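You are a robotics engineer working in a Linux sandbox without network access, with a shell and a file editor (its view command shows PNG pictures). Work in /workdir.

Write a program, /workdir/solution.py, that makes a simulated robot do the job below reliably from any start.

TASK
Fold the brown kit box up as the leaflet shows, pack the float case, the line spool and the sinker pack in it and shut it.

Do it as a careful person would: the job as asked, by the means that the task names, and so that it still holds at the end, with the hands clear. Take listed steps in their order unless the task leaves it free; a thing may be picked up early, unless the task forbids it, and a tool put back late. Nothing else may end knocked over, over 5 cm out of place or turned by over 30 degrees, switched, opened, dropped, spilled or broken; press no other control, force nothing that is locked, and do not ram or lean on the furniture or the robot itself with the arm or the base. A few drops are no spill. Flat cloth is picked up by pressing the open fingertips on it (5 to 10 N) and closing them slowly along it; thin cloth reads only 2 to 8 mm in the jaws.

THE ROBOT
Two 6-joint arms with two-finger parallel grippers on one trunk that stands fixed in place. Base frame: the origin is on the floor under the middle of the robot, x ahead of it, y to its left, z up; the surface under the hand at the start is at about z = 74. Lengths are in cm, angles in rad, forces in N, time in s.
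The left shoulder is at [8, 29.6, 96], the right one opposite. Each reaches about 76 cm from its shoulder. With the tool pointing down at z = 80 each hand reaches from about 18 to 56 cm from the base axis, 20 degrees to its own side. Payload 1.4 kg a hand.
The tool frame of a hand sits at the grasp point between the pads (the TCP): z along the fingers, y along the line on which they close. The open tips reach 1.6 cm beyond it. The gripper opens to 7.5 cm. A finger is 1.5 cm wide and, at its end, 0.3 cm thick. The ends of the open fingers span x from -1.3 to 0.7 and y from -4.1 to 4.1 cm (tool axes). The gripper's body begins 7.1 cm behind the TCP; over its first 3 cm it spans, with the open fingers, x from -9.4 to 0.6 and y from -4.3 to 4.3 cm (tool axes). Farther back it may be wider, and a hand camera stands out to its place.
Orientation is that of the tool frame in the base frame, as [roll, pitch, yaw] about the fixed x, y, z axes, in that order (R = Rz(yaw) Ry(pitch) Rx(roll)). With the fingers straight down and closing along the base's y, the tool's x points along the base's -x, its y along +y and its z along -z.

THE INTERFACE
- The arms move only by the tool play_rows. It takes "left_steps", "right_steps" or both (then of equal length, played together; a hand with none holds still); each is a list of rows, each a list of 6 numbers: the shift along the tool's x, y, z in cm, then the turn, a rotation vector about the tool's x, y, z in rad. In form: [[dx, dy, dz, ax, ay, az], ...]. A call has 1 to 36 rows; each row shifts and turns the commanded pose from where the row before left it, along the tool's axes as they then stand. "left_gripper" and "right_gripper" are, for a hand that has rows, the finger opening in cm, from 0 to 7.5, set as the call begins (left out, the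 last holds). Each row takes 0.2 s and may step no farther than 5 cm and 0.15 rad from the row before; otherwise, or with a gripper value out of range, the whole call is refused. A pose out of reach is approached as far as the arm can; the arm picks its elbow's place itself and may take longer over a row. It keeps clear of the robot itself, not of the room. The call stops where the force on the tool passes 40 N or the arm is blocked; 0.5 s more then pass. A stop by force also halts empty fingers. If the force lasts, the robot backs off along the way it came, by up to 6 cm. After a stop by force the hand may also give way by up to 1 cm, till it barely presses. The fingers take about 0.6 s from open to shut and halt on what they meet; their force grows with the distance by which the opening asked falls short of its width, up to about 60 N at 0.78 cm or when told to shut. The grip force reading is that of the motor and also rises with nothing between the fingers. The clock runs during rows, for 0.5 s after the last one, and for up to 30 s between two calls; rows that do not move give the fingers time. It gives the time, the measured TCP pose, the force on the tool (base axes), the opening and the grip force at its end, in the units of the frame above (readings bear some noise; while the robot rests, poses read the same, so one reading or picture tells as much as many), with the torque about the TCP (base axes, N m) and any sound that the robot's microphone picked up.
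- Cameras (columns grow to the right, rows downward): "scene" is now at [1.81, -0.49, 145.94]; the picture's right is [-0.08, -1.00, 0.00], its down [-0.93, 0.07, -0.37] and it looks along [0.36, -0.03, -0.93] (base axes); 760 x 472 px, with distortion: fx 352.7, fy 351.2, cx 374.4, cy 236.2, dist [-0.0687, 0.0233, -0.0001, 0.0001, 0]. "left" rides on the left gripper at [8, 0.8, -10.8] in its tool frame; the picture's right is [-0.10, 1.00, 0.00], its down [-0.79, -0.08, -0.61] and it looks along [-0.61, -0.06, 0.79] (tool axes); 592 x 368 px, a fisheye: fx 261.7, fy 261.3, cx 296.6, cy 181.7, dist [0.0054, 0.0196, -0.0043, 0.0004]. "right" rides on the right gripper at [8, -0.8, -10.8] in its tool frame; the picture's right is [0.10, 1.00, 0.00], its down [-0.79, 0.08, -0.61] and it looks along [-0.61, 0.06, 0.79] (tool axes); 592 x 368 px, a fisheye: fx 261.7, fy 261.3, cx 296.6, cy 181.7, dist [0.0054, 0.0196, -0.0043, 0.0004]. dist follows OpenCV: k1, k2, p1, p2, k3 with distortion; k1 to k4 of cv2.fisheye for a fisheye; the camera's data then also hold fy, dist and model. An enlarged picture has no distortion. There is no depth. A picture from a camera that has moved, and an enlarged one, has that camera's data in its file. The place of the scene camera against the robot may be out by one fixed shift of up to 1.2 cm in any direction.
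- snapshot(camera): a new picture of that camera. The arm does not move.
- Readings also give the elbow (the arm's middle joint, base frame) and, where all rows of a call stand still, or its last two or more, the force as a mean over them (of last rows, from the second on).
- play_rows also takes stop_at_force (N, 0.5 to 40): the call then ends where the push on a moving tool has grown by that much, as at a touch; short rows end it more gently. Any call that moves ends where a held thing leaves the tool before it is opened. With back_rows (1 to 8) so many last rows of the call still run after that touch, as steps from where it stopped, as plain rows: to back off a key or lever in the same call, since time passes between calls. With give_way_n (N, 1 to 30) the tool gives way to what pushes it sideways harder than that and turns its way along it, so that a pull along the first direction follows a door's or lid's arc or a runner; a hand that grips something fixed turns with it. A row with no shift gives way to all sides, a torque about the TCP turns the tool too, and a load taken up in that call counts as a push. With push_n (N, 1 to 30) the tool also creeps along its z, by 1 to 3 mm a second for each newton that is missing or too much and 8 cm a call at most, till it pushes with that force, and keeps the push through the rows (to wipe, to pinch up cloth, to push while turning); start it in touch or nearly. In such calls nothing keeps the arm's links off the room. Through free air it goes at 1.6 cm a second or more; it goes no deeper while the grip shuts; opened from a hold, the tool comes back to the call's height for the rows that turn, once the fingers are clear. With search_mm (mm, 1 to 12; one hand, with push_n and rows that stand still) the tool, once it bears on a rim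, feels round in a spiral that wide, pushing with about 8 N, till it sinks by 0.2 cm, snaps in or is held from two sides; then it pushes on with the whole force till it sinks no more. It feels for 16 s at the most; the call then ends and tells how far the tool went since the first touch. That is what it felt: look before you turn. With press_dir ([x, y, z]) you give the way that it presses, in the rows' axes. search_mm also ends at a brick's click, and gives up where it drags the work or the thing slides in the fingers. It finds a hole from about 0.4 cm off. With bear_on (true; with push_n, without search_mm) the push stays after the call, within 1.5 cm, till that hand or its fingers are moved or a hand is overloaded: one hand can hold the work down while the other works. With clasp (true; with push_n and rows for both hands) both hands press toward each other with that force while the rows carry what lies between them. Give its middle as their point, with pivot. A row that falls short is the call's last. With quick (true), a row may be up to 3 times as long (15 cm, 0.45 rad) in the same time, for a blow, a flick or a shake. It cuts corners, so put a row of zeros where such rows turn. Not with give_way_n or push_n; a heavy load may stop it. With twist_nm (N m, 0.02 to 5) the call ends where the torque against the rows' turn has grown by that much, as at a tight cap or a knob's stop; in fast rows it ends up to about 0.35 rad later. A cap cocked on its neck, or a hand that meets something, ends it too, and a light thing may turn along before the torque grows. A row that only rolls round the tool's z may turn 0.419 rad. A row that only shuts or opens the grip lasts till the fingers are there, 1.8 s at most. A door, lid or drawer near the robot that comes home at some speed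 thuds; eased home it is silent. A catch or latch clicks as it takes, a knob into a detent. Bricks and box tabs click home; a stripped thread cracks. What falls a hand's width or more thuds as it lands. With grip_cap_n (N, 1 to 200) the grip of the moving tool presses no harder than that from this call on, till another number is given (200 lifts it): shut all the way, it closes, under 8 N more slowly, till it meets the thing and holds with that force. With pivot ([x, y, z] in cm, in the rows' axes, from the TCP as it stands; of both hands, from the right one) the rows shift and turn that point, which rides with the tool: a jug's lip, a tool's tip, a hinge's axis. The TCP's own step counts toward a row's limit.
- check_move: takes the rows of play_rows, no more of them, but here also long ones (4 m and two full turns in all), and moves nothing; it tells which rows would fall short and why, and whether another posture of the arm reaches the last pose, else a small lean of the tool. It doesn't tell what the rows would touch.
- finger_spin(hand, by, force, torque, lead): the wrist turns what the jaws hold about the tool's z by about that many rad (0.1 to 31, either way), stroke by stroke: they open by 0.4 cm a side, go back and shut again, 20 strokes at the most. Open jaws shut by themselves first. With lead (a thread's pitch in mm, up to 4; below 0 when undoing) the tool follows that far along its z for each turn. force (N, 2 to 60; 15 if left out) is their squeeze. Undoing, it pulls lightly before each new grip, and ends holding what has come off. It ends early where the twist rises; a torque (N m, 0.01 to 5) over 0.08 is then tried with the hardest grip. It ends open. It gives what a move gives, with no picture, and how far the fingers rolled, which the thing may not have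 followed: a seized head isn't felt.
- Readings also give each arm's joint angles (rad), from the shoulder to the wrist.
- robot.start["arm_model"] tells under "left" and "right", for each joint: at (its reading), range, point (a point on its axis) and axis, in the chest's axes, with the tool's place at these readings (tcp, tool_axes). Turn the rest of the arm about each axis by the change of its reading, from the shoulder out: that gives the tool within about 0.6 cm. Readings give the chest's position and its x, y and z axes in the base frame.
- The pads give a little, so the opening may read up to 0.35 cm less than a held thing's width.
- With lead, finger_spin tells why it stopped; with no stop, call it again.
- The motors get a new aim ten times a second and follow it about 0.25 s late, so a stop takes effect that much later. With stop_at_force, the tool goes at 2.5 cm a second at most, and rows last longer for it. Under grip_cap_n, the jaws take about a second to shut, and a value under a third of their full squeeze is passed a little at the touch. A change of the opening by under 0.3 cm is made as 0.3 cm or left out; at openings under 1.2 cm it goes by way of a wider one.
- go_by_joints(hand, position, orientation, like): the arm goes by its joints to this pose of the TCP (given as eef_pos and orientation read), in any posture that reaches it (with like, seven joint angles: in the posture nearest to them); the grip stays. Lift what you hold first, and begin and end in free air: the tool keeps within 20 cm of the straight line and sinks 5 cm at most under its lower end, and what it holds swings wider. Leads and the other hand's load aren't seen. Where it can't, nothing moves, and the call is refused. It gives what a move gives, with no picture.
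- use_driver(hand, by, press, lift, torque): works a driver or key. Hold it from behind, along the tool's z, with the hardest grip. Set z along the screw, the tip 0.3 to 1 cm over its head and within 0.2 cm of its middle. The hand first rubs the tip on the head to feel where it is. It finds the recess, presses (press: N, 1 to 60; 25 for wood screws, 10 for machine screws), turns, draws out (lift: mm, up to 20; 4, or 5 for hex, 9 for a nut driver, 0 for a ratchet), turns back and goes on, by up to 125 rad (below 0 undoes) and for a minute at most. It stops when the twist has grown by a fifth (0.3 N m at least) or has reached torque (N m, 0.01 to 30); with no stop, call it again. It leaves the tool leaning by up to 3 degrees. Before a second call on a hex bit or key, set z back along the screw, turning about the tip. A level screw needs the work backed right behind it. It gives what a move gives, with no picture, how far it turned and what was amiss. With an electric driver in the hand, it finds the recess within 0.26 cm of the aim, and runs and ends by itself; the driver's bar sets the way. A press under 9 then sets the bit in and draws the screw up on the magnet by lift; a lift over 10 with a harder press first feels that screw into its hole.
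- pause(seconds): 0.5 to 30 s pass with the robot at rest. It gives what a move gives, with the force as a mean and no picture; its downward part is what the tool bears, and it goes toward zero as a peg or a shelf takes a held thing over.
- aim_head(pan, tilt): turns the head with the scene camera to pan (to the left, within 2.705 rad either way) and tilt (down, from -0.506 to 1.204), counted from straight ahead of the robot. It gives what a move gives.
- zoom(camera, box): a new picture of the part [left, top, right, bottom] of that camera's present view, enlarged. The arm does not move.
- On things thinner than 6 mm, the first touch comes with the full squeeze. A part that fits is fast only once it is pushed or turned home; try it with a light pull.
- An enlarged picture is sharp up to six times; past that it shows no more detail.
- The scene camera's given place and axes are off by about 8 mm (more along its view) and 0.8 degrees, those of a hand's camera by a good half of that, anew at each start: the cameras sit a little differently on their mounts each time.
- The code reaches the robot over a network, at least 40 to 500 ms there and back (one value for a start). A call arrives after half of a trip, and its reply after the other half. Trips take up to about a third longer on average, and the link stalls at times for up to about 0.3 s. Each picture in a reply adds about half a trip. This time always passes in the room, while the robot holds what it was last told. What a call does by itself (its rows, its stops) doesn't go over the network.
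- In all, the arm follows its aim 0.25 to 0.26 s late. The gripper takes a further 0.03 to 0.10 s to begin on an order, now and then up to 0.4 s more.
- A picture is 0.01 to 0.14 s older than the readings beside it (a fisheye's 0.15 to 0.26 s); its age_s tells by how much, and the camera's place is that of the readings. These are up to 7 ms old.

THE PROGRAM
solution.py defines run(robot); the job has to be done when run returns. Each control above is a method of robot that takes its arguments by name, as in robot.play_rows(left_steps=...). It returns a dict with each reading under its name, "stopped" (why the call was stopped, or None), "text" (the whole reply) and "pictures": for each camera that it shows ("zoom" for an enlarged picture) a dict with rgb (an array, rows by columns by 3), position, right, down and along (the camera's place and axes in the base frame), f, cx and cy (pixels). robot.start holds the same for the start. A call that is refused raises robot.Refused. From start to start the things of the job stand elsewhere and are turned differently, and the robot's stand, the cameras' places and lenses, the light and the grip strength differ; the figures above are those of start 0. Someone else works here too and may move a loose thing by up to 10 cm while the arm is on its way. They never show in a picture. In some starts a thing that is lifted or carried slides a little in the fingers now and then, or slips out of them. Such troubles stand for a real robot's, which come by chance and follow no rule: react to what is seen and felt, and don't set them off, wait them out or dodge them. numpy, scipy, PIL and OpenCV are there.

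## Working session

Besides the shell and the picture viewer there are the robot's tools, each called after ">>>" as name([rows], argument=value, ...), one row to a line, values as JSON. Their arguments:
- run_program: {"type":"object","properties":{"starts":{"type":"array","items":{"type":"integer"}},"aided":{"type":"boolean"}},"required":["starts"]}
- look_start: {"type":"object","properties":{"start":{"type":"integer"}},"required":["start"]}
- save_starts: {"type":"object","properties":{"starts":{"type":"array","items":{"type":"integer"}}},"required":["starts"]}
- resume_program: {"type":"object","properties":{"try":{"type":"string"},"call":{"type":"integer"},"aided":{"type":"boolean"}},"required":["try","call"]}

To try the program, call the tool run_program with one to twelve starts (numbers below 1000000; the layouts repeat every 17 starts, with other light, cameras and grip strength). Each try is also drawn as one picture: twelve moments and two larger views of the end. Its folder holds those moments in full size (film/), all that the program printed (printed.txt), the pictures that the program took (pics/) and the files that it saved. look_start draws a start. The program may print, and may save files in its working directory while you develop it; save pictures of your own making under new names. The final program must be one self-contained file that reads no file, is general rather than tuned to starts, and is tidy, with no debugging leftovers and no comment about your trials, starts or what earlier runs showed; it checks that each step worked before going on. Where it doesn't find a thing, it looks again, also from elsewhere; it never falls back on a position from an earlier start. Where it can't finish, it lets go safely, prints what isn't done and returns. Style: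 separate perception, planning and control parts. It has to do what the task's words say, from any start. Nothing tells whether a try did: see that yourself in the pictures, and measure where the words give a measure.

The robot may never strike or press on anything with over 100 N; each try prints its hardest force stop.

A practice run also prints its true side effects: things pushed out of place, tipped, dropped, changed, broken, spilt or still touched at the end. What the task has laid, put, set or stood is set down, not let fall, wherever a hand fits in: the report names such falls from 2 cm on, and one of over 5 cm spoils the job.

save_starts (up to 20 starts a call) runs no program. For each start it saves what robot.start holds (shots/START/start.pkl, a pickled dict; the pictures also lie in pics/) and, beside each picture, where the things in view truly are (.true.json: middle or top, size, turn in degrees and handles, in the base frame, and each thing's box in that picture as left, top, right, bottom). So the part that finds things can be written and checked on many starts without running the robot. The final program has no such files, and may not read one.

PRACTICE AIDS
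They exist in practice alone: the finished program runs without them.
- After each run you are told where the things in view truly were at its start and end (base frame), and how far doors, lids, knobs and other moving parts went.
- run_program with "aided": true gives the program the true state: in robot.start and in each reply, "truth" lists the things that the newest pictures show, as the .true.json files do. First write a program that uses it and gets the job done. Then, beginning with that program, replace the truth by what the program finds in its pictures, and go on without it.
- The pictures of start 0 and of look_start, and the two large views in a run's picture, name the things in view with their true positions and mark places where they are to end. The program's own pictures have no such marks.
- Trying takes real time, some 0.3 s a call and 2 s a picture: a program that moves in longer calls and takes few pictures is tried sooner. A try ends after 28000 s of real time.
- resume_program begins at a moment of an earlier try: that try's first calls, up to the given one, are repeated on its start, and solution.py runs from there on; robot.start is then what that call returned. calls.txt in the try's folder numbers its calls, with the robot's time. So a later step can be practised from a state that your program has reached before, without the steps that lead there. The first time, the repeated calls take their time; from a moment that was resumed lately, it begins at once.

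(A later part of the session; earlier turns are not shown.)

```bash
cd /workdir; cat src/e_plan.py
```

```text
# ======================================================================================
# Planning: reach and clearance
# ======================================================================================

PLATE_X, PLATE_Z = 16.8, 87.5      # front edge and middle height of the plate that carries the arms
FINGER = np.array([(0, 0.2, 1.2), (0.2, 0.4, -0.6), (-2.3, 0.2, -0.6), (0.2, 0.8, -2.4), (-2, 0.7, -2.4), (-4.1, 0.2, -2.4),
                   (0.2, 1.4, -4.8), (-3, 1.4, -4.8), (-6.5, 0.2, -4.8)])
HAND = np.array([(x, y, z, 1.0) for x in (-8.4, -5.7, -3.1, -0.4) for y in (-3.3, 0, 3.3) for z in (-8.1, -10.5)]
                + [(8, 0, -10.8, 2.0), (5.5, 0, -12.5, 1.3), (2.5, 0, -12.5, 1.3), (-4.4, 0, -13, 3.5), (-4.4, 0, -16.6, 4.3)])
PARKED = {hand: (vec(24, 42 * s, 100), frame(-UP, vec(-1, 0, 0))) for hand, s in zip(HANDS, (1, -1))}
NO_LOAD = np.zeros((0, 3))
NO_BOX = Box((0, 0, 0), np.eye(3))                 # stands in for the box till it is found
IMPOSSIBLE = 9.0
LEAST_LIFT = 8                                     # the lid's angle from which a finger gets under the flap
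CARRIED = {"back": 0, "lid": 20, "flap": 32}       # the lid's posture while the flap serves as a handle
LOWERED = {"back": 0, "lid": 4, "flap": 44}
FRONT_HELD = {"front": 8, "top": 14, "inner": 14}  # the front's postures while a hand pinches the inner wall
FRONT_UP = {"front": 91, "top": 8, "inner": 8}
FRONT_LET_GO = {"front": 55, "top": 7, "inner": 7}
FRONT_SPRUNG = {"front": 53, "top": 53, "inner": 41}
FRONT_DONE = {"front": 90, "top": 80, "inner": 100, "side+": 89, "side-": 89, "front ear+": 90, "front ear-": 90}
BACK_UP = {"back": 92, "lid": 0, "flap": -10}      # the lid's postures while the back wall and the flap are folded
BACK_LET_GO = {"back": 45, "lid": 12, "flap": 0}
BACK_REST = {"back": 35, "lid": 16, "flap": 0}
FLAP_OVER = {"back": 28, "lid": 4, "flap": 128}
PITCH = 10
UPRIGHT = 92                                       # a side wall that is held so stops the front wall
SIDE = {1: "side+", -1: "side-"}


def overfold(panel):
    """How far a hand turns a panel for it to spring back to about a right angle."""
    return {"side": 144, "front ear": 144, "back ear": 156, "wing": 162}[panel[:-1]]


class Stance:
    """An arm with its tool at a pose, as a set of balls: the fingers, what they carry, the hand, the arm."""

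    LOW = slice(-7)        # the balls that come near the table and the things on it

    def __init__(self, kinematics, pose, opening, touching, load):
        self.kinematics, self.pose, self.opening, self.touching, self.load = kinematics, pose, opening, touching, load
        self.joints, self.room = kinematics.solve(pose)
        self.slack = 1.0 if touching else 0.0      # fingers at work may come this much nearer to the other panels

    def balls(self):
        shoulder, elbow, wrist, motor = self.kinematics.chain(self.joints)[1][1:5]
        finger = FINGER + (0, self.opening / 2, 0)
        on_tool = np.vstack([finger, finger * (1, -1, 1), self.load, HAND[:, :3]])
        centres = np.vstack([self.pose[0] + on_tool @ self.pose[1].T, motor,
                             np.linspace(wrist, elbow, 6), np.linspace(elbow, shoulder, 5)[1:4]])
        return centres, np.r_[[0.4] * (2 * len(FINGER) + len(self.load)), HAND[:, 3], 5.4, 4.8, 3.8, 3.8, 4.0, 5.0, 5.8, 4.5, 4.2, 4.2]

    def from_plate(self):
        """The gaps between the plate that carries the arms and the balls up to the wrist."""
        centres, radii = (part[self.LOW] for part in self.balls)
        ahead = centres[:, 0] - PLATE_X - max(0, self.kinematics.drift[0])
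        return np.hypot(np.maximum(ahead, 0), np.maximum(abs(centres[:, 2] - PLATE_Z) - 1.5, 0)) - 1.2 - radii


class Room:
    """The table, what lies on it, and the arms above it."""

    def __init__(self, kinematics, table):
        self.kinematics, self.table, self.items = kinematics, table, {}
        self.loads = dict.fromkeys(HANDS, NO_LOAD)
        self.whim, self.dice = 0.0, np.random.default_rng(0)      # how much chance has to say in the choice of places

    def stance(self, hand, pose, opening=0.3, *touching):
        return Stance(self.kinematics[hand], pose, opening, touching, self.loads[hand])

    def holding(self, grip, box):
        also = {"front": ("top", "inner", "front ear+", "front ear-"), "wing": ("flap",)}.get(grip.panel.rstrip("+-"), ())
        return self.stance(grip.hand, grip.pose(box), 0.3, grip.panel, *also)

    def reaching(self, grip, box, steep, back=0.0):
        return self.stance(grip.hand, backed(grip.steep(box, steep), back), grip.opening(steep), grip.panel)

    def within_reach(self, hand, pose):
        stance = self.stance(hand, pose)
        return stance.room > 0.03 and stance.from_plate().min() > 0

    def crowding(self, box):
        """How near the box comes to the items, the leaflet and the table's edge: 0 is clear, 1 is in touch."""
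        gap = min((box.distance(item.outline()).min() for item in self.items.values()), default=9)
        corners = np.vstack(box.solids())
        plate = np.maximum(corners[:, 0] - PLATE_X, PLATE_Z - 2 - corners[:, 2]).min()
        return max(0.0, 1 - min(gap, plate, self.table.clearance(corners).min()) / 3, 1 - (box.origin[0] - self.table.edge - 3) / 5)

    def strain(self, box, stance, beside=None):
        """How tight a stance is: 0 is easy, 1 is at a limit or in touch with something."""
        worst = 1 - stance.room / 0.2
        if worst >= 1:
            return worst
        centres, radii = stance.balls
        near, fingers = centres[stance.LOW], 2 * len(FINGER)
        height, free = near[:, 2] - TABLE_Z, fingers if stance.touching else 0
        gaps = self.table.clearance(near)
        gaps[free:] = np.minimum(gaps, height)[free:]
        for item in self.items.values():
            if item.name not in stance.touching:
                gaps = np.minimum(gaps, item.distance(near))
        gaps = np.minimum(gaps, np.r_[box.distance(near[:fingers], stance.touching) + stance.slack, box.distance(near[fingers:])])
        worst = max(worst, 1 - min((gaps - radii[stance.LOW]).min(), stance.from_plate().min()) / 2)
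        if beside is not None:
            others, other_radii = beside.balls
            apart = np.linalg.norm(centres[:, None] - others, axis=2) - radii[:, None] - other_radii
            worst = max(worst, 1 - (apart.min() - 1) / 4)
        return max(worst, 0.0)

    def worst(self, moments):
        """The cost of the tightest of several (box, stance[, the other arm's stance]) moments."""
        worst = 0.0
        for moment in moments:
            worst = max(worst, self.strain(*moment))
            if worst > 0.85:
                return IMPOSSIBLE
        return worst + 2 * worst ** 3


def sweep(kinematics, a, b, step=3.5):
    """Poses from `a` (left out) to `b` along which the joints turn evenly."""
    qa, qb = kinematics.solve(a)[0], kinematics.solve(b)[0]
    n = max(1, int(np.ceil(max(abs(qb - qa).max() / 0.11, np.linalg.norm(b[0] - a[0]) / step))))
    return [kinematics.pose(qa + (qb - qa) * i / n) for i in range(1, n)] + [b]


def route(room, box, hand, a, b, opening, beside):
    """Poses that take a hand from `a` to `b` through free air."""
    kinematics, rng = room.kinematics[hand], np.random.default_rng(0)

    def strain(pose):
        stance = room.stance(hand, pose, opening)
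        stance.room *= 2.5
        return room.strain(box, stance, beside)

    def exits(end):
        """Short straight moves away from an end of the route that are no tighter than the end."""
        limit, found = max(0.5, strain(end) + 0.1), [[]]
        for way in (UP, -end[1][:, 2]):
            line = list(itertools.takewhile(lambda pose: strain(pose) < limit,
                                            (shifted(end, way * 3 * i) for i in range(1, 8))))
            found += [line[:n] for n in (1, 2, 4, 7) if n <= len(line)]
        return found

    def tightness(i, j):
        poses = sweep(kinematics, stops[i], stops[j])[:-1]
        strains = list(itertools.takewhile(lambda value: value < 0.8, (strain(poses[k]) for k in rng.permutation(len(poses)))))
        return max(strains, default=0) if len(strains) == len(poses) else 1

    outs, backs = exits(a), exits(b)
    stops = [([a] + out)[-1] for out in outs] + [([b] + back)[-1] for back in backs]
    ends = np.array([kinematics.solve(pose)[0] for pose in (a, b)])
    detours = [shifted(pose, height * UP) for pose in stops for height in (8, 16)] + [PARKED[hand]]
    detours += [kinematics.pose(rng.dirichlet((1, 1)) @ ends + rng.normal(0, 0.45, 6)) for _ in range(100)]
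    stops += [pose for pose in detours if strain(pose) < 0.25][:50]
    joints, points = np.array([kinematics.solve(pose)[0] for pose in stops]), np.array([pose[0] for pose in stops])
    source, sink = len(stops), len(stops) + 1
    rows = np.full((sink + 1, sink + 1), np.inf)
    rows[:source, :source] = 6 + np.maximum(abs(joints[:, None] - joints).max(2) / 0.11, np.linalg.norm(points[:, None] - points, axis=2) / 3.5)
    rows[source, :len(outs)] = [1 + len(out) for out in outs]
    rows[len(outs):len(outs) + len(backs), sink] = [1 + len(back) for back in backs]
    checked = set()
    for _ in range(600):
        before, way = dijkstra(rows, indices=source, return_predecessors=True)[1], [sink]
        if before[sink] < 0:
            break
        while before[way[0]] != source:
            way.insert(0, before[way[0]])
        legs = list(zip(way, way[1:-1]))
        if checked.issuperset(legs):
            out, back = outs[way[0]], backs[way[-2] - len(outs)]
            return out + [pose for i, j in legs for pose in sweep(kinematics, stops[i], stops[j])] + back[-2::-1] + [b] * bool(back)
        for leg in set(legs) - checked:
            checked.add(leg)
            tight = tightness(*leg)
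            rows[leg] += np.inf if tight >= 0.8 else 150 * max(0, tight - 0.35)
    raise Trouble(f"no free way for the {hand} hand")


def cheapest(options, rate, what=None):
    """The (cost, option) of least total, from (cost, option) pairs and a rating that adds to the cost."""
    best = (IMPOSSIBLE, None)
    for cost, option in sorted(options, key=lambda pair: pair[0]):
        if cost >= best[0]:
            break
        best = min(best, (cost + rate(option), option), key=lambda pair: pair[0])
    if what and best[1] is None:
        raise NoWay(f"no way to {what}")
    return best


# ======================================================================================
# Planning: grips on the box
# ======================================================================================

class Grip:
    """Jaws on the two faces of a panel.  They come over the free edge at `edge` (flat blank's u, v),
    which faces `outward`, lean by `lean` along that edge, and reach `depth` into the panel."""

    EDGES = {"side": (13.77, 0, 1, 0), "front ear": (13.6, -11.3, 1, 0), "back ear": (13.6, 11.3, 1, 0),
             "wing": (10.7, 27.05, 0, 1), "flap": (0, 33.0, 0, 1), "inner": (0, -18.93, 0, -1), "front": (0, -13.25, 0, -1)}

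    def __init__(self, hand, panel, along, lean, facing, depth=2.3):
        self.hand, self.panel, self.along, self.lean, self.facing, self.depth = hand, panel, along, lean, facing, depth
        u, v, *outward = vec(*self.EDGES[panel.rstrip("+-")]) * np.tile((-1 if panel[-1] == "-" else 1, 1), 2)
        self.outward = vec(*outward, 0)
        self.sideways = cross(self.outward, UP)
        self.edge = vec(u, v, CARD / 2 + 0.34 * (panel == "front")) + along * self.sideways
        self.R = frame(-self.outward * cosd(lean) - self.sideways * sind(lean), self.sideways * facing)

    def __repr__(self):
        return f"{self.hand} {self.panel} along {self.along} lean {self.lean} facing {self.facing}"

    def pose(self, box):
        shift, R = box.place(self.panel)
        return tool_at(shift + R @ (self.edge - self.depth * self.outward), R @ self.R)

    def settle(self, box, pose):
        """Note where on the panel the jaws have really closed."""
        shift, R = box.place(self.panel)
        tip, fingers = R.T @ (pose[0] + 1.6 * pose[1][:, 2] - shift), R.T @ pose[1][:, 2]
        self.edge = vec(*tip[:2], self.edge[2]) + self.depth * self.outward
        self.R = rot(UP * np.arctan2(cross(self.R[:, 2], fingers)[2], self.R[:, 2] @ fingers)) @ self.R

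    @staticmethod
    def opening(steep):
        return 7.5 if steep > 10 else 4.0

    def steep(self, box, by):
        """The pose with the open jaws round the edge, the hand standing `by` degrees steeper than the panel."""
        if self.sideways @ PANELS[self.panel][2]:
            return self.pose(box.folded({self.panel: box.angles[self.panel] + by}))
        shift, R = box.place(self.panel)
        Q = R @ turn(cross(self.outward, UP), by)
        return tool_at(shift + R @ self.edge + Q @ (UP * by / 35 - self.depth * self.outward), Q @ self.R)


def orientations(leans=(-40, -20, 0, 20, 40), rolls=range(0, 360, 45)):
    """(cost, rotation) pairs of a hand that points more or less down."""
    for ahead, left, roll in itertools.product(leans, leans, rolls):
        down = -vec(np.tan(np.radians(ahead)), np.tan(np.radians(left)), 1)
        yield np.hypot(ahead, left) / 80, frame(down, vec(cosd(roll), sind(roll), 0))


class Press:
    """Shut fingertips that pin the box to the table, at the spot (u, v)."""

    def __init__(self, hand, R, spot):
        self.hand, self.R, self.spot = hand, R, spot
        self.on_tool = vec(0.05 - 0.5 * np.clip(R[2, 0] * 12, -1, 1), -0.3 * np.clip(R[2, 1] * 12, -1, 1), 1.6)

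    def __repr__(self):
        return f"{self.hand} press {self.R[:, 2].round(2)} at {self.spot}"

    @classmethod
    def options(cls, hand, spots):
        return [(cost + abs(spot[0]) / 20, cls(hand, R, spot)) for cost, R in orientations() for spot in spots]

    def pose(self, box, height=CARD):
        return tool_at(box.point(*self.spot, height), self.R, self.on_tool)

    def stance(self, room, box, height=CARD):
        stance = room.stance(self.hand, self.pose(box, height), 0, "base", *(("front", "top", "inner") * (self.spot[1] < -8)))
        stance.slack = 0.0
        return stance


class Fork:
    """A hand on the box's middle line whose jaws close along v; it leans by `lean` toward +u."""

    def __init__(self, hand, lean, facing):
        self.hand, self.lean, self.facing = hand, lean, facing

    def __repr__(self):
        return f"{self.hand} fork lean {self.lean} facing {self.facing}"

    @classmethod
    def options(cls, hand, box):
        """The hand's camera is on the robot's side."""
        return [(abs(lean) / 50, cls(hand, lean, -np.sign(box.R[0, 0]))) for lean in range(-40, 41, 10)]

    def on_tool(self, toward_lid):
        """The lower corner of a fingertip that stands so far from the middle of the jaws."""
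        return vec(0.05 + 0.5 * np.clip(self.lean * self.facing / 4, -1, 1), -self.facing * toward_lid, 1.6)
< truncated lines 288-558 >
...return np.r_[place.point(0, 0, 0), place.point(0, 30, 0)]

    def rate(before, edge, after):
        start = Push(edge, Fork("left", 0, 1), 0).pose(before, 1.5)[0]
        if room.crowding(after) > max(0.8, room.crowding(before)) or room.table.margin(start) < 1:
            return IMPOSSIBLE, None
        return cheapest(Push.options(edge), lambda push: room.worst(push.moments(room, before, after)))

    def go_on(spent, before, first):
        for edge, length in itertools.product(Push.EDGES, (2, 4, 6, 9, 12)):
            after = Push.effect(before, edge, length)
            cost = spent + 0.4 + max(0, 31 - after.point(*Push.MIDDLE)[0]) / 8     # from near the robot, no hand pushes it back
            heapq.heappush(queue, (cost + np.linalg.norm(goals - marks(after), axis=1).min() / 12, next(order), cost, before, edge, after, first))

    least, choice = rate_lid_lift(room, box)[0] - 0.3, None
    spots = places(room, box, middle(room, box), range(-9, 16, 3)) if least > 1 else []
    goals = np.array([marks(place) for _, place in spots if rate_lid_lift(room, place)[0] < 1.3])
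    queue, seen, order = [], set(), itertools.count()
    if len(goals):
        go_on(0, box, None)
    while queue and queue[0][0] < least and len(seen) < 150:
        _, _, spent, before, edge, after, first = heapq.heappop(queue)
        cell = tuple(np.round(marks(after) / 2))
        effort, push = (IMPOSSIBLE, None) if cell in seen else rate(before, edge, after)
        if push:
            seen.add(cell)
            spent, first = spent + effort / 5, first or (push, after)
            least, choice = min((least, choice), (spent + rate_lid_lift(room, after)[0], first), key=lambda pair: pair[0])
            go_on(spent, after, first)
    return choice


def plan_side_wall(room, box, handle, side):
    """Where the handle hand shows a side wall to the other hand, and how the two then fold it.

    Returns the box's place, the grip, how steeply it is taken, and the box's roll at the begin and end."""
    panel, hand = SIDE[side], other(handle.hand)

    @functools.cache
    def rolled(place, degrees):
        state = place.rolled(side, degrees)
        holding = room.holding(handle, state)
        return state, holding, max(room.worst([(state, holding)]), IMPOSSIBLE * (room.crowding(state) > 1))

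    @functools.cache
    def rate_pose(place, grip, roll, angle, steep, back):
        state, holding, strain = rolled(place, roll)
        state = state.folded({panel: angle})
        stance = room.reaching(grip, state, steep, back) if back or steep else room.holding(grip, state)
        return IMPOSSIBLE if strain >= IMPOSSIBLE else max(strain, room.worst([(state, stance, holding)]))

    def rate(option):
        place, grip, steep, up, down = option
        worst, begin = 0.0, box.angles[panel]
        for moment in ((down, overfold(panel), 0, 0), (up, begin, steep, 4), (up, begin, steep, 0),
                       ((up + down) / 2, 85, 0, 4), ((up + down) / 2, 85, 0, 0)):
            worst = max(worst, rate_pose(place, grip, *moment))
            if worst >= IMPOSSIBLE:
                break
        return worst

    grips = [Grip(hand, panel, -lean / 10, lean, facing) for lean in (-30, -15, 0, 15, 30) for facing in (1, -1)]
    options = [(cost + abs(grip.lean) / 100 + (up - down) / 120 + (steep - 35) / 50, (place, grip, steep, up, down))
               for cost, place in places(room, box, middle(room, box)) for grip in grips
               for up, steep in ((15, 35), (15, 45), (30, 45), (45, 45)) for down in (0, -20, -40)]
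    return cheapest(options, rate, "fold the " + panel)[1]


def ear_options(hand, ear):
    """(cost, (grip, steep)) pairs.  Jaws whose slanted side faces the crease lean away from it, clear of the wall.

    A wing is pinched near its corner, to leave room for the finger between it and the lid."""
    away = PANELS[ear][2] @ Grip(hand, ear, 0, 0, 1).sideways
    if ear.startswith("wing"):
        grips = [(0, Grip(hand, ear, away, 0, -away, 1.6))]
    else:
        grips = [(lean / 100, Grip(hand, ear, 0.2 * away, lean * away, -away, 2.0)) for lean in (0, 15)]
        grips += [(abs(lean - 20) / 100, Grip(hand, ear, 0.5 * away, lean * away, away, 1.7)) for lean in (20, 30, 40)]
    return [(cost + steep / 100, (grip, steep)) for cost, grip in grips for steep in (0, 25)]


def ear_moments(room, box, grip, steep, beside=None):
    for back in (0, 4):
        yield box, room.reaching(grip, box, steep, back), beside
    for angle in (overfold(grip.panel), 45, 90):
        state = box.folded({grip.panel: angle})
        yield state, room.holding(grip, state), beside


def plan_rolling_in(room, box, handle, ear):
    """Where the handle hand holds the box, and how the other hand rolls an ear or a wing in."""
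    found = {}

    def rate(place):
        holding = room.holding(handle, place)
        strain = room.worst([(place, holding)])
        if strain < IMPOSSIBLE:
            cost, found[place] = cheapest(ear_options(other(handle.hand), ear),
                                          lambda option: room.worst(ear_moments(room, place, *option, holding)))
            return strain + cost
        return IMPOSSIBLE

    place = cheapest(places(room, box, middle(room, box), (-6, -3, 0, 3, 6, 9), (0, -15, 15, -30, 30, -45, 45)), rate, "fold the " + ear)[1]
    return (place, *found[place])


def rate_back_ears(room, box, press=None):
    """The cost, how one hand pins the box down, and the (grip, steep) with which the other rolls each back ear in."""
    hand, total, ways, moments = lid_hand(box), 0.0, {}, []
    beside = press and press.stance(room, box)
    for ear in ("back ear+", "back ear-"):
        if box.angles[ear] < 85:
            cost, ways[ear] = cheapest(ear_options(hand, ear), lambda option: room.worst(ear_moments(room, box, *option, beside)))
            if cost >= IMPOSSIBLE:
                return IMPOSSIBLE, None, None
            total, moments = total + cost, moments + list(ear_moments(room, box, *ways[ear]))
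    effort, press = rate_press(room, box, other(hand), [(0, -11.5)], moments, press)
    return total + effort, press, ways


def rate_front(room, box, clamp=None):
    """The cost, the grip on a side wall by which one hand pins the box down, and how the other raises and rolls the front."""
    def lifting(grip):
        for posture in (FRONT_UP, FRONT_HELD, FRONT_LET_GO):
            yield box.folded(posture), room.holding(grip, box.folded(posture)), None
        for back in (4, 0):
            yield box.pitched(PITCH), room.reaching(grip, box.pitched(PITCH), 20, back), None

    def clamping(grip, moments):
        upright = box.folded({grip.panel: UPRIGHT})
        stances = [room.holding(grip, upright), room.reaching(grip, upright, 0), room.reaching(grip, upright, 0, 4)]
        for stance in stances:
            stance.slack = 0.3
        return room.worst([*((state, stances[0], beside) for state, beside, _ in moments), *((box, stance) for stance in stances[1:])])

    hand, flat = other(lid_hand(box)), box.angles["front"] < 30
    raised = box.folded(FRONT_LET_GO) if flat else box
    grips = [(abs(lean) / 50, Grip(hand, "inner", 0, lean, facing)) for lean in (-30, -15, 0, 15, 30) for facing in (1, -1)]
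    one, grip = cheapest(grips, lambda grip: room.worst(lifting(grip))) if flat else (0, None)
    best = (IMPOSSIBLE, None, None, None)
    for side, panel in SIDE.items():
        if one < IMPOSSIBLE and (not clamp or clamp.panel == panel):
            two, way = cheapest([(cost, RollOver(fork, side)) for cost, fork in Fork.options(hand, box)],
                                lambda way: room.worst(way.moments(room, raised)))
            if way:
                moments = [next(way.moments(room, raised))] + ([next(lifting(grip))] if flat else [])
                clamps = [(lean / 100 + v / 20, Grip(other(hand), panel, -side * v, -side * lean, facing))
                          for v in (0, 2.5) for lean in (15, 30, 45) for facing in (1, -1)]
                effort, chosen = (0, clamp) if clamp else cheapest(clamps, lambda grip: clamping(grip, moments))
                best = min(best, (one + two + effort, chosen, grip, way), key=lambda rating: rating[0])
    return best


def feasible(rating, what):
    if rating[0] >= IMPOSSIBLE:
        raise NoWay(f"no way to {what}")
    return rating[1:]


def plan_back_ears(room, box, press):
    return feasible(rate_back_ears(room, box, press), "fold the back ears")


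def plan_front(room, box, clamp=None):
    return feasible(rate_front(room, box, clamp), "fold the front wall")


def plan_rest_place(room, box, handle):
    """Where the handle hand leaves the box for its back ears and its front wall."""
    def rate(place):
        cost = room.worst([(place, room.holding(handle, place))])
        if cost < IMPOSSIBLE:
            cost += rate_back_ears(room, place.folded({"lid": 13, "flap": 20}))[0]
        if cost < IMPOSSIBLE:
            cost += rate_front(room, place.folded({"back ear+": 90, "back ear-": 90}))[0]
        return cost

    return cheapest(places(room, box, middle(room, box), (-6, -3, 0, 3, 6), (0, -15, 15, -30, 30)), rate, "set the box down")[1]


def plan_flap_grip(room, box, handle, postures):
    """Where the handle hand holds the box, and how the other hand takes the flap and leads it through some postures."""
    found = {}

    def moments(place, grip, steep, holding):
        for posture in postures:
            yield place.folded(posture), room.holding(grip, place.folded(posture)), holding
        for back in (4, 0):
            yield place, room.reaching(grip, place, steep, back), holding

    def rate(place):
        holding = room.holding(handle, place)
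        strain = room.worst([(place, holding)])
        if strain < IMPOSSIBLE:
            options = handle_options(other(handle.hand), (0, 20) if box.angles["back"] + box.angles["lid"] > 40 else (25, 35))
            cost, found[place] = cheapest(options, lambda option: room.worst(moments(place, *option, holding)))
            return strain + cost
        return IMPOSSIBLE

    place = cheapest(places(room, box, middle(room, box), (-6, -3, 0, 3, 6, 9), (0, -15, 15, -30, 30)), rate, "take the flap")[1]
    return (place, *found[place])


def rate_shutting(room, box):
    one, pusher = cheapest(Fork.options(lid_hand(box), box), lambda fork: room.worst(Shutting.pusher_moments(room, box, fork)))
    two, tucker = cheapest(Fork.options(other(lid_hand(box)), box), lambda fork: room.worst(Shutting.tucker_moments(room, box, fork)))
    return one + two, pusher, tucker


def plan_shutting(room, box):
    return Shutting(*feasible(rate_shutting(room, box), "shut the lid"))


def in_box(name, slot, box, turned):
    return Item(name, *box.point(*slot, 0)[:2], box.yaw + turned, CARD)


def rate_item(room, box, item, lay):
    """The cost, how a hand picks an item, and how it is turned at its goal, which `lay(box, turned)` gives."""
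    @functools.cache
    def taking(pick):
        return room.worst((box, pick.stance(room, item, height, 7.5)) for height in (0, 7))

    def rate(option):
        pick, turned = option
        if taking(pick) >= IMPOSSIBLE:
            return IMPOSSIBLE
        return taking(pick) + room.worst((box, pick.stance(room, lay(box, turned), height, item.size[1] + 0.6)) for height in (0, 7))

    turns = range(0, 360, 180 if item.name == "float case" else 90)
    cost, option = cheapest([(cost, (pick, turned - pick.roll * (item.name == "line spool")))
                             for cost, pick in Pick.options(item.name) for turned in turns], rate)
    return cost, *(option or (None, None))


def plan_item(room, box, item, lay):
    return feasible(rate_item(room, box, item, lay), "move the " + item.name)


def plan_slot(room, box, name, packed):
    """The (u, v) of an item's place in the box, given name -> (u, v, turn) of the items that are in it."""
    def rate(layout):
        return sum(np.linalg.norm(layout[name] - vec(*slot[:2])) / 3 for name, slot in packed.items()) + sum(
            min(3, rate_item(room, box, item, functools.partial(in_box, name, layout[name]))[0]) / (1 + 3 * len(packed))
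            for name, item in room.items.items())

    layouts = [(0, {"float case": (0, 3.4 * v), "line spool": (3.5 * u, -2.9 * v), "sinker pack": (-3.5 * u, -2.9 * v)})
               for u in (1, -1) for v in (1, -1)]
    return min(layouts, key=lambda option: rate(option[1]))[1][name]


def plan_clearing(room, box):
    """name -> (x, y) of a free spot, for the items that leave the box no room to be folded in."""
    def gap(item, place):
        return place.distance(item.outline()).min()

    centre = middle(room, box)
    choices = [Box.on_table(centre.origin[0], y, centre.yaw).folded(LOWERED) for y in range(-4, 5, 2)]
    place = min(choices, key=lambda place: (sum(gap(item, place) < 1.5 for item in room.items.values()), abs(place.origin[1] - box.origin[1])))
    spots = {}
    for name, item in room.items.items():
        if gap(item, place) < 1.5:
            moved = [Item(name, *(item.centre[:2] + by), item.yaw) for by in itertools.product(range(-12, 13, 3), range(-24, 25, 3))]
            free = [spot for spot in moved if room.table.margin(spot.outline()).min() > 2.5 and min(gap(spot, place), gap(spot, box)) > 4.5
                    and all(thing is item or thing.distance(spot.outline()).min() > 5 for thing in room.items.values())]
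            if free:
                spots[name] = min(free, key=lambda spot: np.linalg.norm(spot.centre - item.centre)).centre[:2]
    return spots


def plan_last_place(room, box, handle):
    """Where the handle hand leaves the box to be packed and shut."""
    def rate(place):
        cost = room.worst([(place, room.holding(handle, place))])
        return cost if cost >= IMPOSSIBLE else cost + rate_shutting(room, place)[0]

    return cheapest(places(room, box, middle(room, box), (-6, -3, 0, 3, 6), (0, -15, 15)), rate, "set the box down")[1]


def plan_views(room, box, hand, count=7):
    """Tool poses, as unlike one another as can be, from which a hand's camera sees the flat blank."""
    rng, stances = np.random.default_rng(0), []
    for _ in range(500):
        ahead, left, roll = rng.uniform((-1.0, -1.0, 0), (1.0, 1.0, 360))
        R = frame(-vec(ahead, left, 1), vec(cosd(roll), sind(roll), 0))
        along = R @ vec(-0.61, 0, 0.79)
        eye = box.point(*rng.uniform((-8, -10), (8, 22)), 0) - along * rng.uniform(24, 30)
        stance = room.stance(hand, tool_at(eye, R, Calibration.CAMERA), 7.5)
        if along[2] < -0.55 and stance.pose[0][2] > TABLE_Z + 7 and room.strain(box, stance) < 0.1:
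            stances.append(stance)
    chosen = stances[:1]
    while len(chosen) < min(count, len(stances)):
        chosen.append(max(stances, key=lambda s: min(np.linalg.norm(s.joints - t.joints) for t in chosen)))
    return [stance.pose for stance in sorted(chosen, key=lambda stance: stance.joints[5])]
```

```bash
cd /workdir; sed -n 286,560p src/e_plan.py
```

```text
        """The lower corner of a fingertip that stands so far from the middle of the jaws."""
        return vec(0.05 + 0.5 * np.clip(self.lean * self.facing / 4, -1, 1), -self.facing * toward_lid, 1.6)

    def pose(self, box, point, tilt, toward_lid):
        """The pose with that fingertip at `point`, the hand tilted toward the front by `tilt`."""
        across = box.way(1, 0, 0)
        R = turn(across, tilt) @ frame(box.way(-sind(self.lean), 0, -cosd(self.lean)), across * self.facing)
        return tool_at(point, R, self.on_tool(toward_lid))


class Push:
    """Shut fingertips on the table that push the flat blank by a cut edge."""

    MIDDLE, RADIUS = vec(0, 6.3, 0), 17        # of the blank's friction on the table
    EDGES = ([(s * u, v, -90 * s) for s in (1, -1) for u, v in ((13.6, -10), (13.77, -2), (13.77, 6), (12.55, 23))]
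             + [(u, v, facing) for u in (-5, 0, 5) for v, facing in ((33, 0), (-19.1, 180))])       # u, v, and where it faces, from v

    def __init__(self, edge, fork, tilt):
        self.edge, self.fork, self.tilt, self.on_tool = edge, fork, tilt, fork.on_tool(-0.3)

    @classmethod
    def options(cls, edge):
        return [(abs(lean) / 100 + tilt / 100, cls(edge, Fork(hand, lean, facing), tilt))
                for hand in HANDS for lean in (-30, -15, 0, 15, 30) for facing in (1, -1) for tilt in (5, 25)]

    @classmethod
    def effect(cls, box, edge, length):
        """Where the blank comes to lie when an edge is pushed by this much."""
        inward = turn(UP, edge[2]) @ vec(0, -1, 0)
        spin = cross(vec(*edge[:2], 0) - cls.MIDDLE, inward)[2] / cls.RADIUS
        travel = length / (1 + spin ** 2)
        half = rot(UP * spin * travel / cls.RADIUS / 2)
        return box.moved(half @ box.way(*inward) * travel, half @ half, box.point(*cls.MIDDLE))

    def pose(self, box, off=0.0, height=0.0):
        facing = box.moved(R=turn(UP, self.edge[2]))
        return self.fork.pose(facing, box.point(*self.edge[:2], height) + facing.way(0, off, 0), self.tilt, -0.3)

    def moments(self, room, box, place):
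        for state, off, height in ((box, 1.5, 0), (place, 0, 0), (box, 1.5, 4), (place, 1, 4)):
            yield state, room.stance(self.fork.hand, self.pose(state, off, height), 0, *CREASES)


class LidLift:
    """Raises the lid of the flat blank by friction, with the outer finger's pad against the flap's cut edge."""

    OPENING, TOP, LET_GO = 3.0, 44, 18

    def __init__(self, fork):
        self.fork, self.on_tool = fork, fork.on_tool(self.OPENING / 2)

    @staticmethod
    def bent(box, angle):
        return box.folded({"back": 5 * sind(3 * angle), "lid": angle, "flap": 0.1 * angle})

    def pose(self, box, angle, beyond=0.0, height=0.0):
        point = self.bent(box, angle).on_panel("flap", 0, 33.0 + beyond, 0)
        return self.fork.pose(box, point + height * UP, 0.8 * angle - 7, self.OPENING / 2)

    def moments(self, room, box):
        for angle, height in ((self.TOP, 0), (0, 5), (0, 0), (self.TOP / 2, 0)):
            yield self.bent(box, angle), room.stance(self.fork.hand, self.pose(box, angle, height=height), self.OPENING, "flap"), None


class RollOver:
    """Rolls the inner wall over with one finger, while the other finger comes to back the front wall.

    The jaws then narrow, so that the finger bears near the wall's top and the top's crease gives before that of the inner wall."""

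    OPENING, NARROW = 4.2, 2.2
    TILT, GAP = 50, 2.75       # the hand's tilt and opening when a pad presses on the wall's top
    ROLLED = 22                # the top's angle from which the wall has been rolled over before
    STAGES = {"front": (90, 90, 90), "top": (5, 30, 58), "inner": (5, 15, 30)}

    def __init__(self, fork, side):
        self.fork, self.u, self.on_tool = fork, 2.0 * side, fork.on_tool(self.OPENING / 2 + 0.2)

    @classmethod
    def bent(cls, box, stage):
        """From the box as it stands (0), by the upright front wall (1), to the level inner wall (3)."""
        return box.folded({name: np.interp(stage, range(4), (box.angles[name], *angles)) for name, angles in cls.STAGES.items()})

    def pose(self, box, stage, off=0.0):
        point = self.bent(box, stage).on_panel("inner", self.u, -17.0, -off)
        return self.fork.pose(box, point, np.interp(stage, (1, 3), (45, 30)), self.OPENING / 2 + 0.2)

    def force(self, box, stage):
        normal = self.bent(box, stage).place("inner")[1][:, 2]
        return np.interp(stage, range(4), (0.5, 4, 8, 8)) * normal + box.way(0, np.interp(stage, (2, 3), (0, 3)), 0)

    def astride(self, box, tilt, height, opening, front=90):
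        """The outer fingertip stands on the front wall."""
        return self.fork.pose(box, box.folded({"front": front}).on_panel("front", self.u, -8.0 - height, 0), tilt, -opening / 2)

    def catching(self, box, front):
        """The open jaws reach round an inner wall that has been rolled over before and has sprung back."""
        return self.astride(box, 45, 3.9, 7.5, front)

    def moments(self, room, box, beside=None):
        hand, walls = self.fork.hand, ("inner", "top", "front")
        yield box.folded(FRONT_DONE), room.stance(hand, self.astride(box, 0, 2.3, 3.5), 3.5, *walls), beside
        yield box.folded(FRONT_DONE), room.stance(hand, self.astride(box, self.TILT, 2.6, self.GAP), self.GAP, *walls), beside
        for stage, off in ((0, 3), (1, 0), (3, 0))[2 * (box.angles["top"] > self.ROLLED):]:
            yield self.bent(box, stage), room.stance(hand, self.pose(box, stage, off), self.OPENING, *walls), beside


class Shutting:
    """One hand's open jaws sweep the lid over and end astride its hinge, where they back the box.
    The other hand's shut fingertips first back the front wall, and then tuck the flap in."""

    TILT, SPREAD, RAISED = 65, 29, 64      # the hand's greatest tilt; the lid's angles with the jaws spread, and for tucking
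    AJAR = 2.8                             # the opening with which the fingertips stand on either side of the lid's crease
    TUCKED = {"back": 90, "lid": 76, "flap": 108}

    def __init__(self, pusher, tucker):
        self.pusher, self.tucker = pusher, tucker
        self.on_pusher, self.on_tucker = pusher.on_tool(-3.9), tucker.on_tool(0.3)

    @classmethod
    def raising(cls, fork, box, off=0.0, opening=AJAR):
        """The lower fingertip stands `off` behind the upright back wall."""
        return fork.pose(box, box.point(0, 8.3 + off, 3.3), -cls.TILT, opening / 2)

    @staticmethod
    def pushing(fork, box, lid):
        """The lower fingertip stands on the upright back wall, and the upper one on the lid."""
        tilt = max(35, np.degrees(np.arccos(0.876 * sind(lid))))
        point = box.folded({"back": 90, "lid": lid}).on_panel("lid", 0, 13.26 + 7.65 * cosd(tilt) / sind(lid), 0)
        return fork.pose(box, point, -tilt, -3.9)

    @staticmethod
    def overhang(box):
        """How far behind the back wall's place the jaws are clear of the leaning lid."""
        lid_end = box.local(box.on_panel("lid", 0, 28.55))[1]
        return max(7.0, lid_end - 8.3 - np.interp(box.angles["back"] + box.angles["lid"], (35, 60), (2.5, 5)))

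    @staticmethod
    def backing(fork, box, off=0.0):
        return fork.pose(box, box.point(0, -8.35 - off, 4.2), 45, 0.3)

    @staticmethod
    def tucking(fork, box, off=0.0):
        return fork.pose(box, box.on_panel("flap", 0, 31.4, -off), 45, 0.3)

    @staticmethod
    def pressing(fork, box, height):
        return fork.pose(box, box.point(0, -5.8, 5.4 + height), 30, 0)

    @classmethod
    def pusher_moments(cls, room, box, fork):
        for lid in (cls.SPREAD, cls.RAISED, 88):
            yield (box.folded({"back": 90, "lid": lid}),
                   room.stance(fork.hand, cls.pushing(fork, box, lid), 7.5, "lid", "back", "back ear+", "back ear-"))
        yield box, room.stance(fork.hand, cls.raising(fork, box, cls.overhang(box)), cls.AJAR, "lid")

    @classmethod
    def tucker_moments(cls, room, box, fork):
        raised, tucked = box.folded({"back": 90, "lid": cls.RAISED}), box.folded(cls.TUCKED)
        for state, pose in ((raised, cls.backing(fork, box, 2)), (raised, cls.tucking(fork, raised, 2)), (tucked, cls.tucking(fork, tucked))):
            yield state, room.stance(fork.hand, pose, 0, "flap", "front", "top", "inner", "front ear+", "front ear-", "lid")


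class Pick:
    """Jaws astride an item, turned on it by `roll` and leaning about their own line by `lean`."""

    def __init__(self, hand, roll, lean):
        self.hand, self.roll, self.lean = hand, roll, lean
        self.R = turn(UP, roll) @ frame(vec(sind(lean), 0, -cosd(lean)), vec(-1, 0, 0))

    def __repr__(self):
        return f"{self.hand} pick roll {self.roll} lean {self.lean}"

    @classmethod
    def options(cls, name):
        rolls = range(0, 360, 30 if name == "line spool" else 180)
        return [(abs(lean - 5) / 60, cls(hand, roll, lean)) for hand in HANDS for roll in rolls for lean in (-15, 0, 15, 30, 40)]

    def pose(self, item, height=0.0):
        low = 0.4 + 0.7 * abs(sind(self.lean)) - item.size[2] / 2
        return tool_at(item.centre + (low + height) * UP, item.R @ self.R)

    def load(self, item):
        p, R = self.pose(item)
        return (item.outline() - p) @ R

    def stance(self, room, item, height, opening):
        return room.stance(self.hand, self.pose(item, height), opening, item.name, "base")


# ======================================================================================
# Planning: the steps
# ======================================================================================

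def places(room, box, near, shifts=(-9, -6, -3, 0, 3, 6, 9, 12, -12), turns=(0, -15, 15)):
    """(cost, box) pairs of free places on the table round the place `near`."""
    for dx, dy, turned in itertools.product(shifts, shifts, turns):
        place = Box.on_table(near.origin[0] + dx, near.origin[1] + dy, near.yaw + turned, box.angles)
        crowding = room.crowding(place)
        if crowding < 0.8 or dx == dy == turned == 0:
            yield crowding + np.hypot(dx, dy) / 30 + abs(turned) / 100 + room.dice.uniform(0, room.whim), place


def middle(room, box):
    """The place at which both hands reach the box best."""
    return Box.on_table(max(39, room.table.edge + 8), np.clip(box.origin[1], -3, 3), 180 * round(box.yaw / 180))


def lid_hand(box):
    return "right" if box.way(0, 1, 0)[1] < 0 else "left"


def handle_options(hand, steeps=(25, 35)):
    return [(abs(lean) / 50 + abs(steep - 35 * (min(steeps) > 0)) / 60, (Grip(hand, "flap", 0, lean, facing), steep))
            for lean in (-30, -15, 0, 15, 30) for facing in (1, -1) for steep in steeps]


def rate_taking(room, box, grip, steep):
    return room.worst((box, room.reaching(grip, box, steep, back)) for back in (4, 0))


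def plan_handle(room, box):
    """The grip on the flap, with which the hand should also be able to tip the box to either side."""
    tipped = [middle(room, box).folded(CARRIED).rolled(side, 15) for side in SIDE if box.angles[SIDE[side]] < 60]

    def rate(option):
        return (rate_taking(room, box, *option) + room.dice.uniform(0, room.whim)
                + sum(min(1.0, room.worst([(state, room.holding(option[0], state))])) for state in tipped))

    return cheapest(handle_options(lid_hand(box)), rate, "take the flap")[1]


def plan_front_handle(room, box):
    grips = [(cost, Grip(fork.hand, "front", 0, -fork.lean, -fork.facing, 3.0)) for cost, fork in Fork.options(other(lid_hand(box)), box)]
    return cheapest(grips, lambda grip: room.worst([(box, room.holding(grip, box))]), "take the front wall")[1]


def plan_ear_handle(room, box):
    options = [option for ear in ("back ear+", "back ear-") for option in ear_options(lid_hand(box), ear) if option[1][1] == 0]
    return cheapest(options, lambda option: rate_taking(room, box, *option), "take a back ear")[1]


def rate_press(room, box, hand, spots, moments, given=None):
    """The cost of a hand's pinning the box down through the other hand's moments, and how it does so."""
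    def rate(press):
        stance = press.stance(room, box)
        return room.worst([*((state, stance, beside) for state, beside, _ in moments), (box, press.stance(room, box, 7))])

    cost, press = (0, given) if given else cheapest(Press.options(hand, spots), rate)
    return (cost / 2 if press else IMPOSSIBLE), press


def rate_lid_lift(room, box):
    """The cost, how one hand pins the blank's base down, and how the other lifts its lid."""
    hand = lid_hand(box)
    crowding = max(room.crowding(LidLift.bent(box, angle)) for angle in (20, 32, LidLift.TOP))
    cost, fork = cheapest(Fork.options(hand, box), lambda fork: room.worst(LidLift(fork).moments(room, box)))
    cost += cheapest(handle_options(hand), lambda option: rate_taking(room, box.folded({"lid": 17}), *option))[0]
    if cost >= IMPOSSIBLE or crowding > 0.85:
        return IMPOSSIBLE, None, None
    effort, press = rate_press(room, box, other(hand), [(0, 0)], [next(LidLift(fork).moments(room, box))])
    return cost + effort, press, LidLift(fork)


def plan_lid_lift(room, box):
    return feasible(rate_lid_lift(room, box), "lift the lid")


def plan_push(room, box):
    """The first of a series of pushes that take the flat blank to where its lid can be lifted, and the place it leads to.

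    None means that the blank is best left where it lies."""
    def marks(place):
        return np.r_[place.point(0, 0, 0), place.point(0, 30, 0)]

    def rate(before, edge, after):
```

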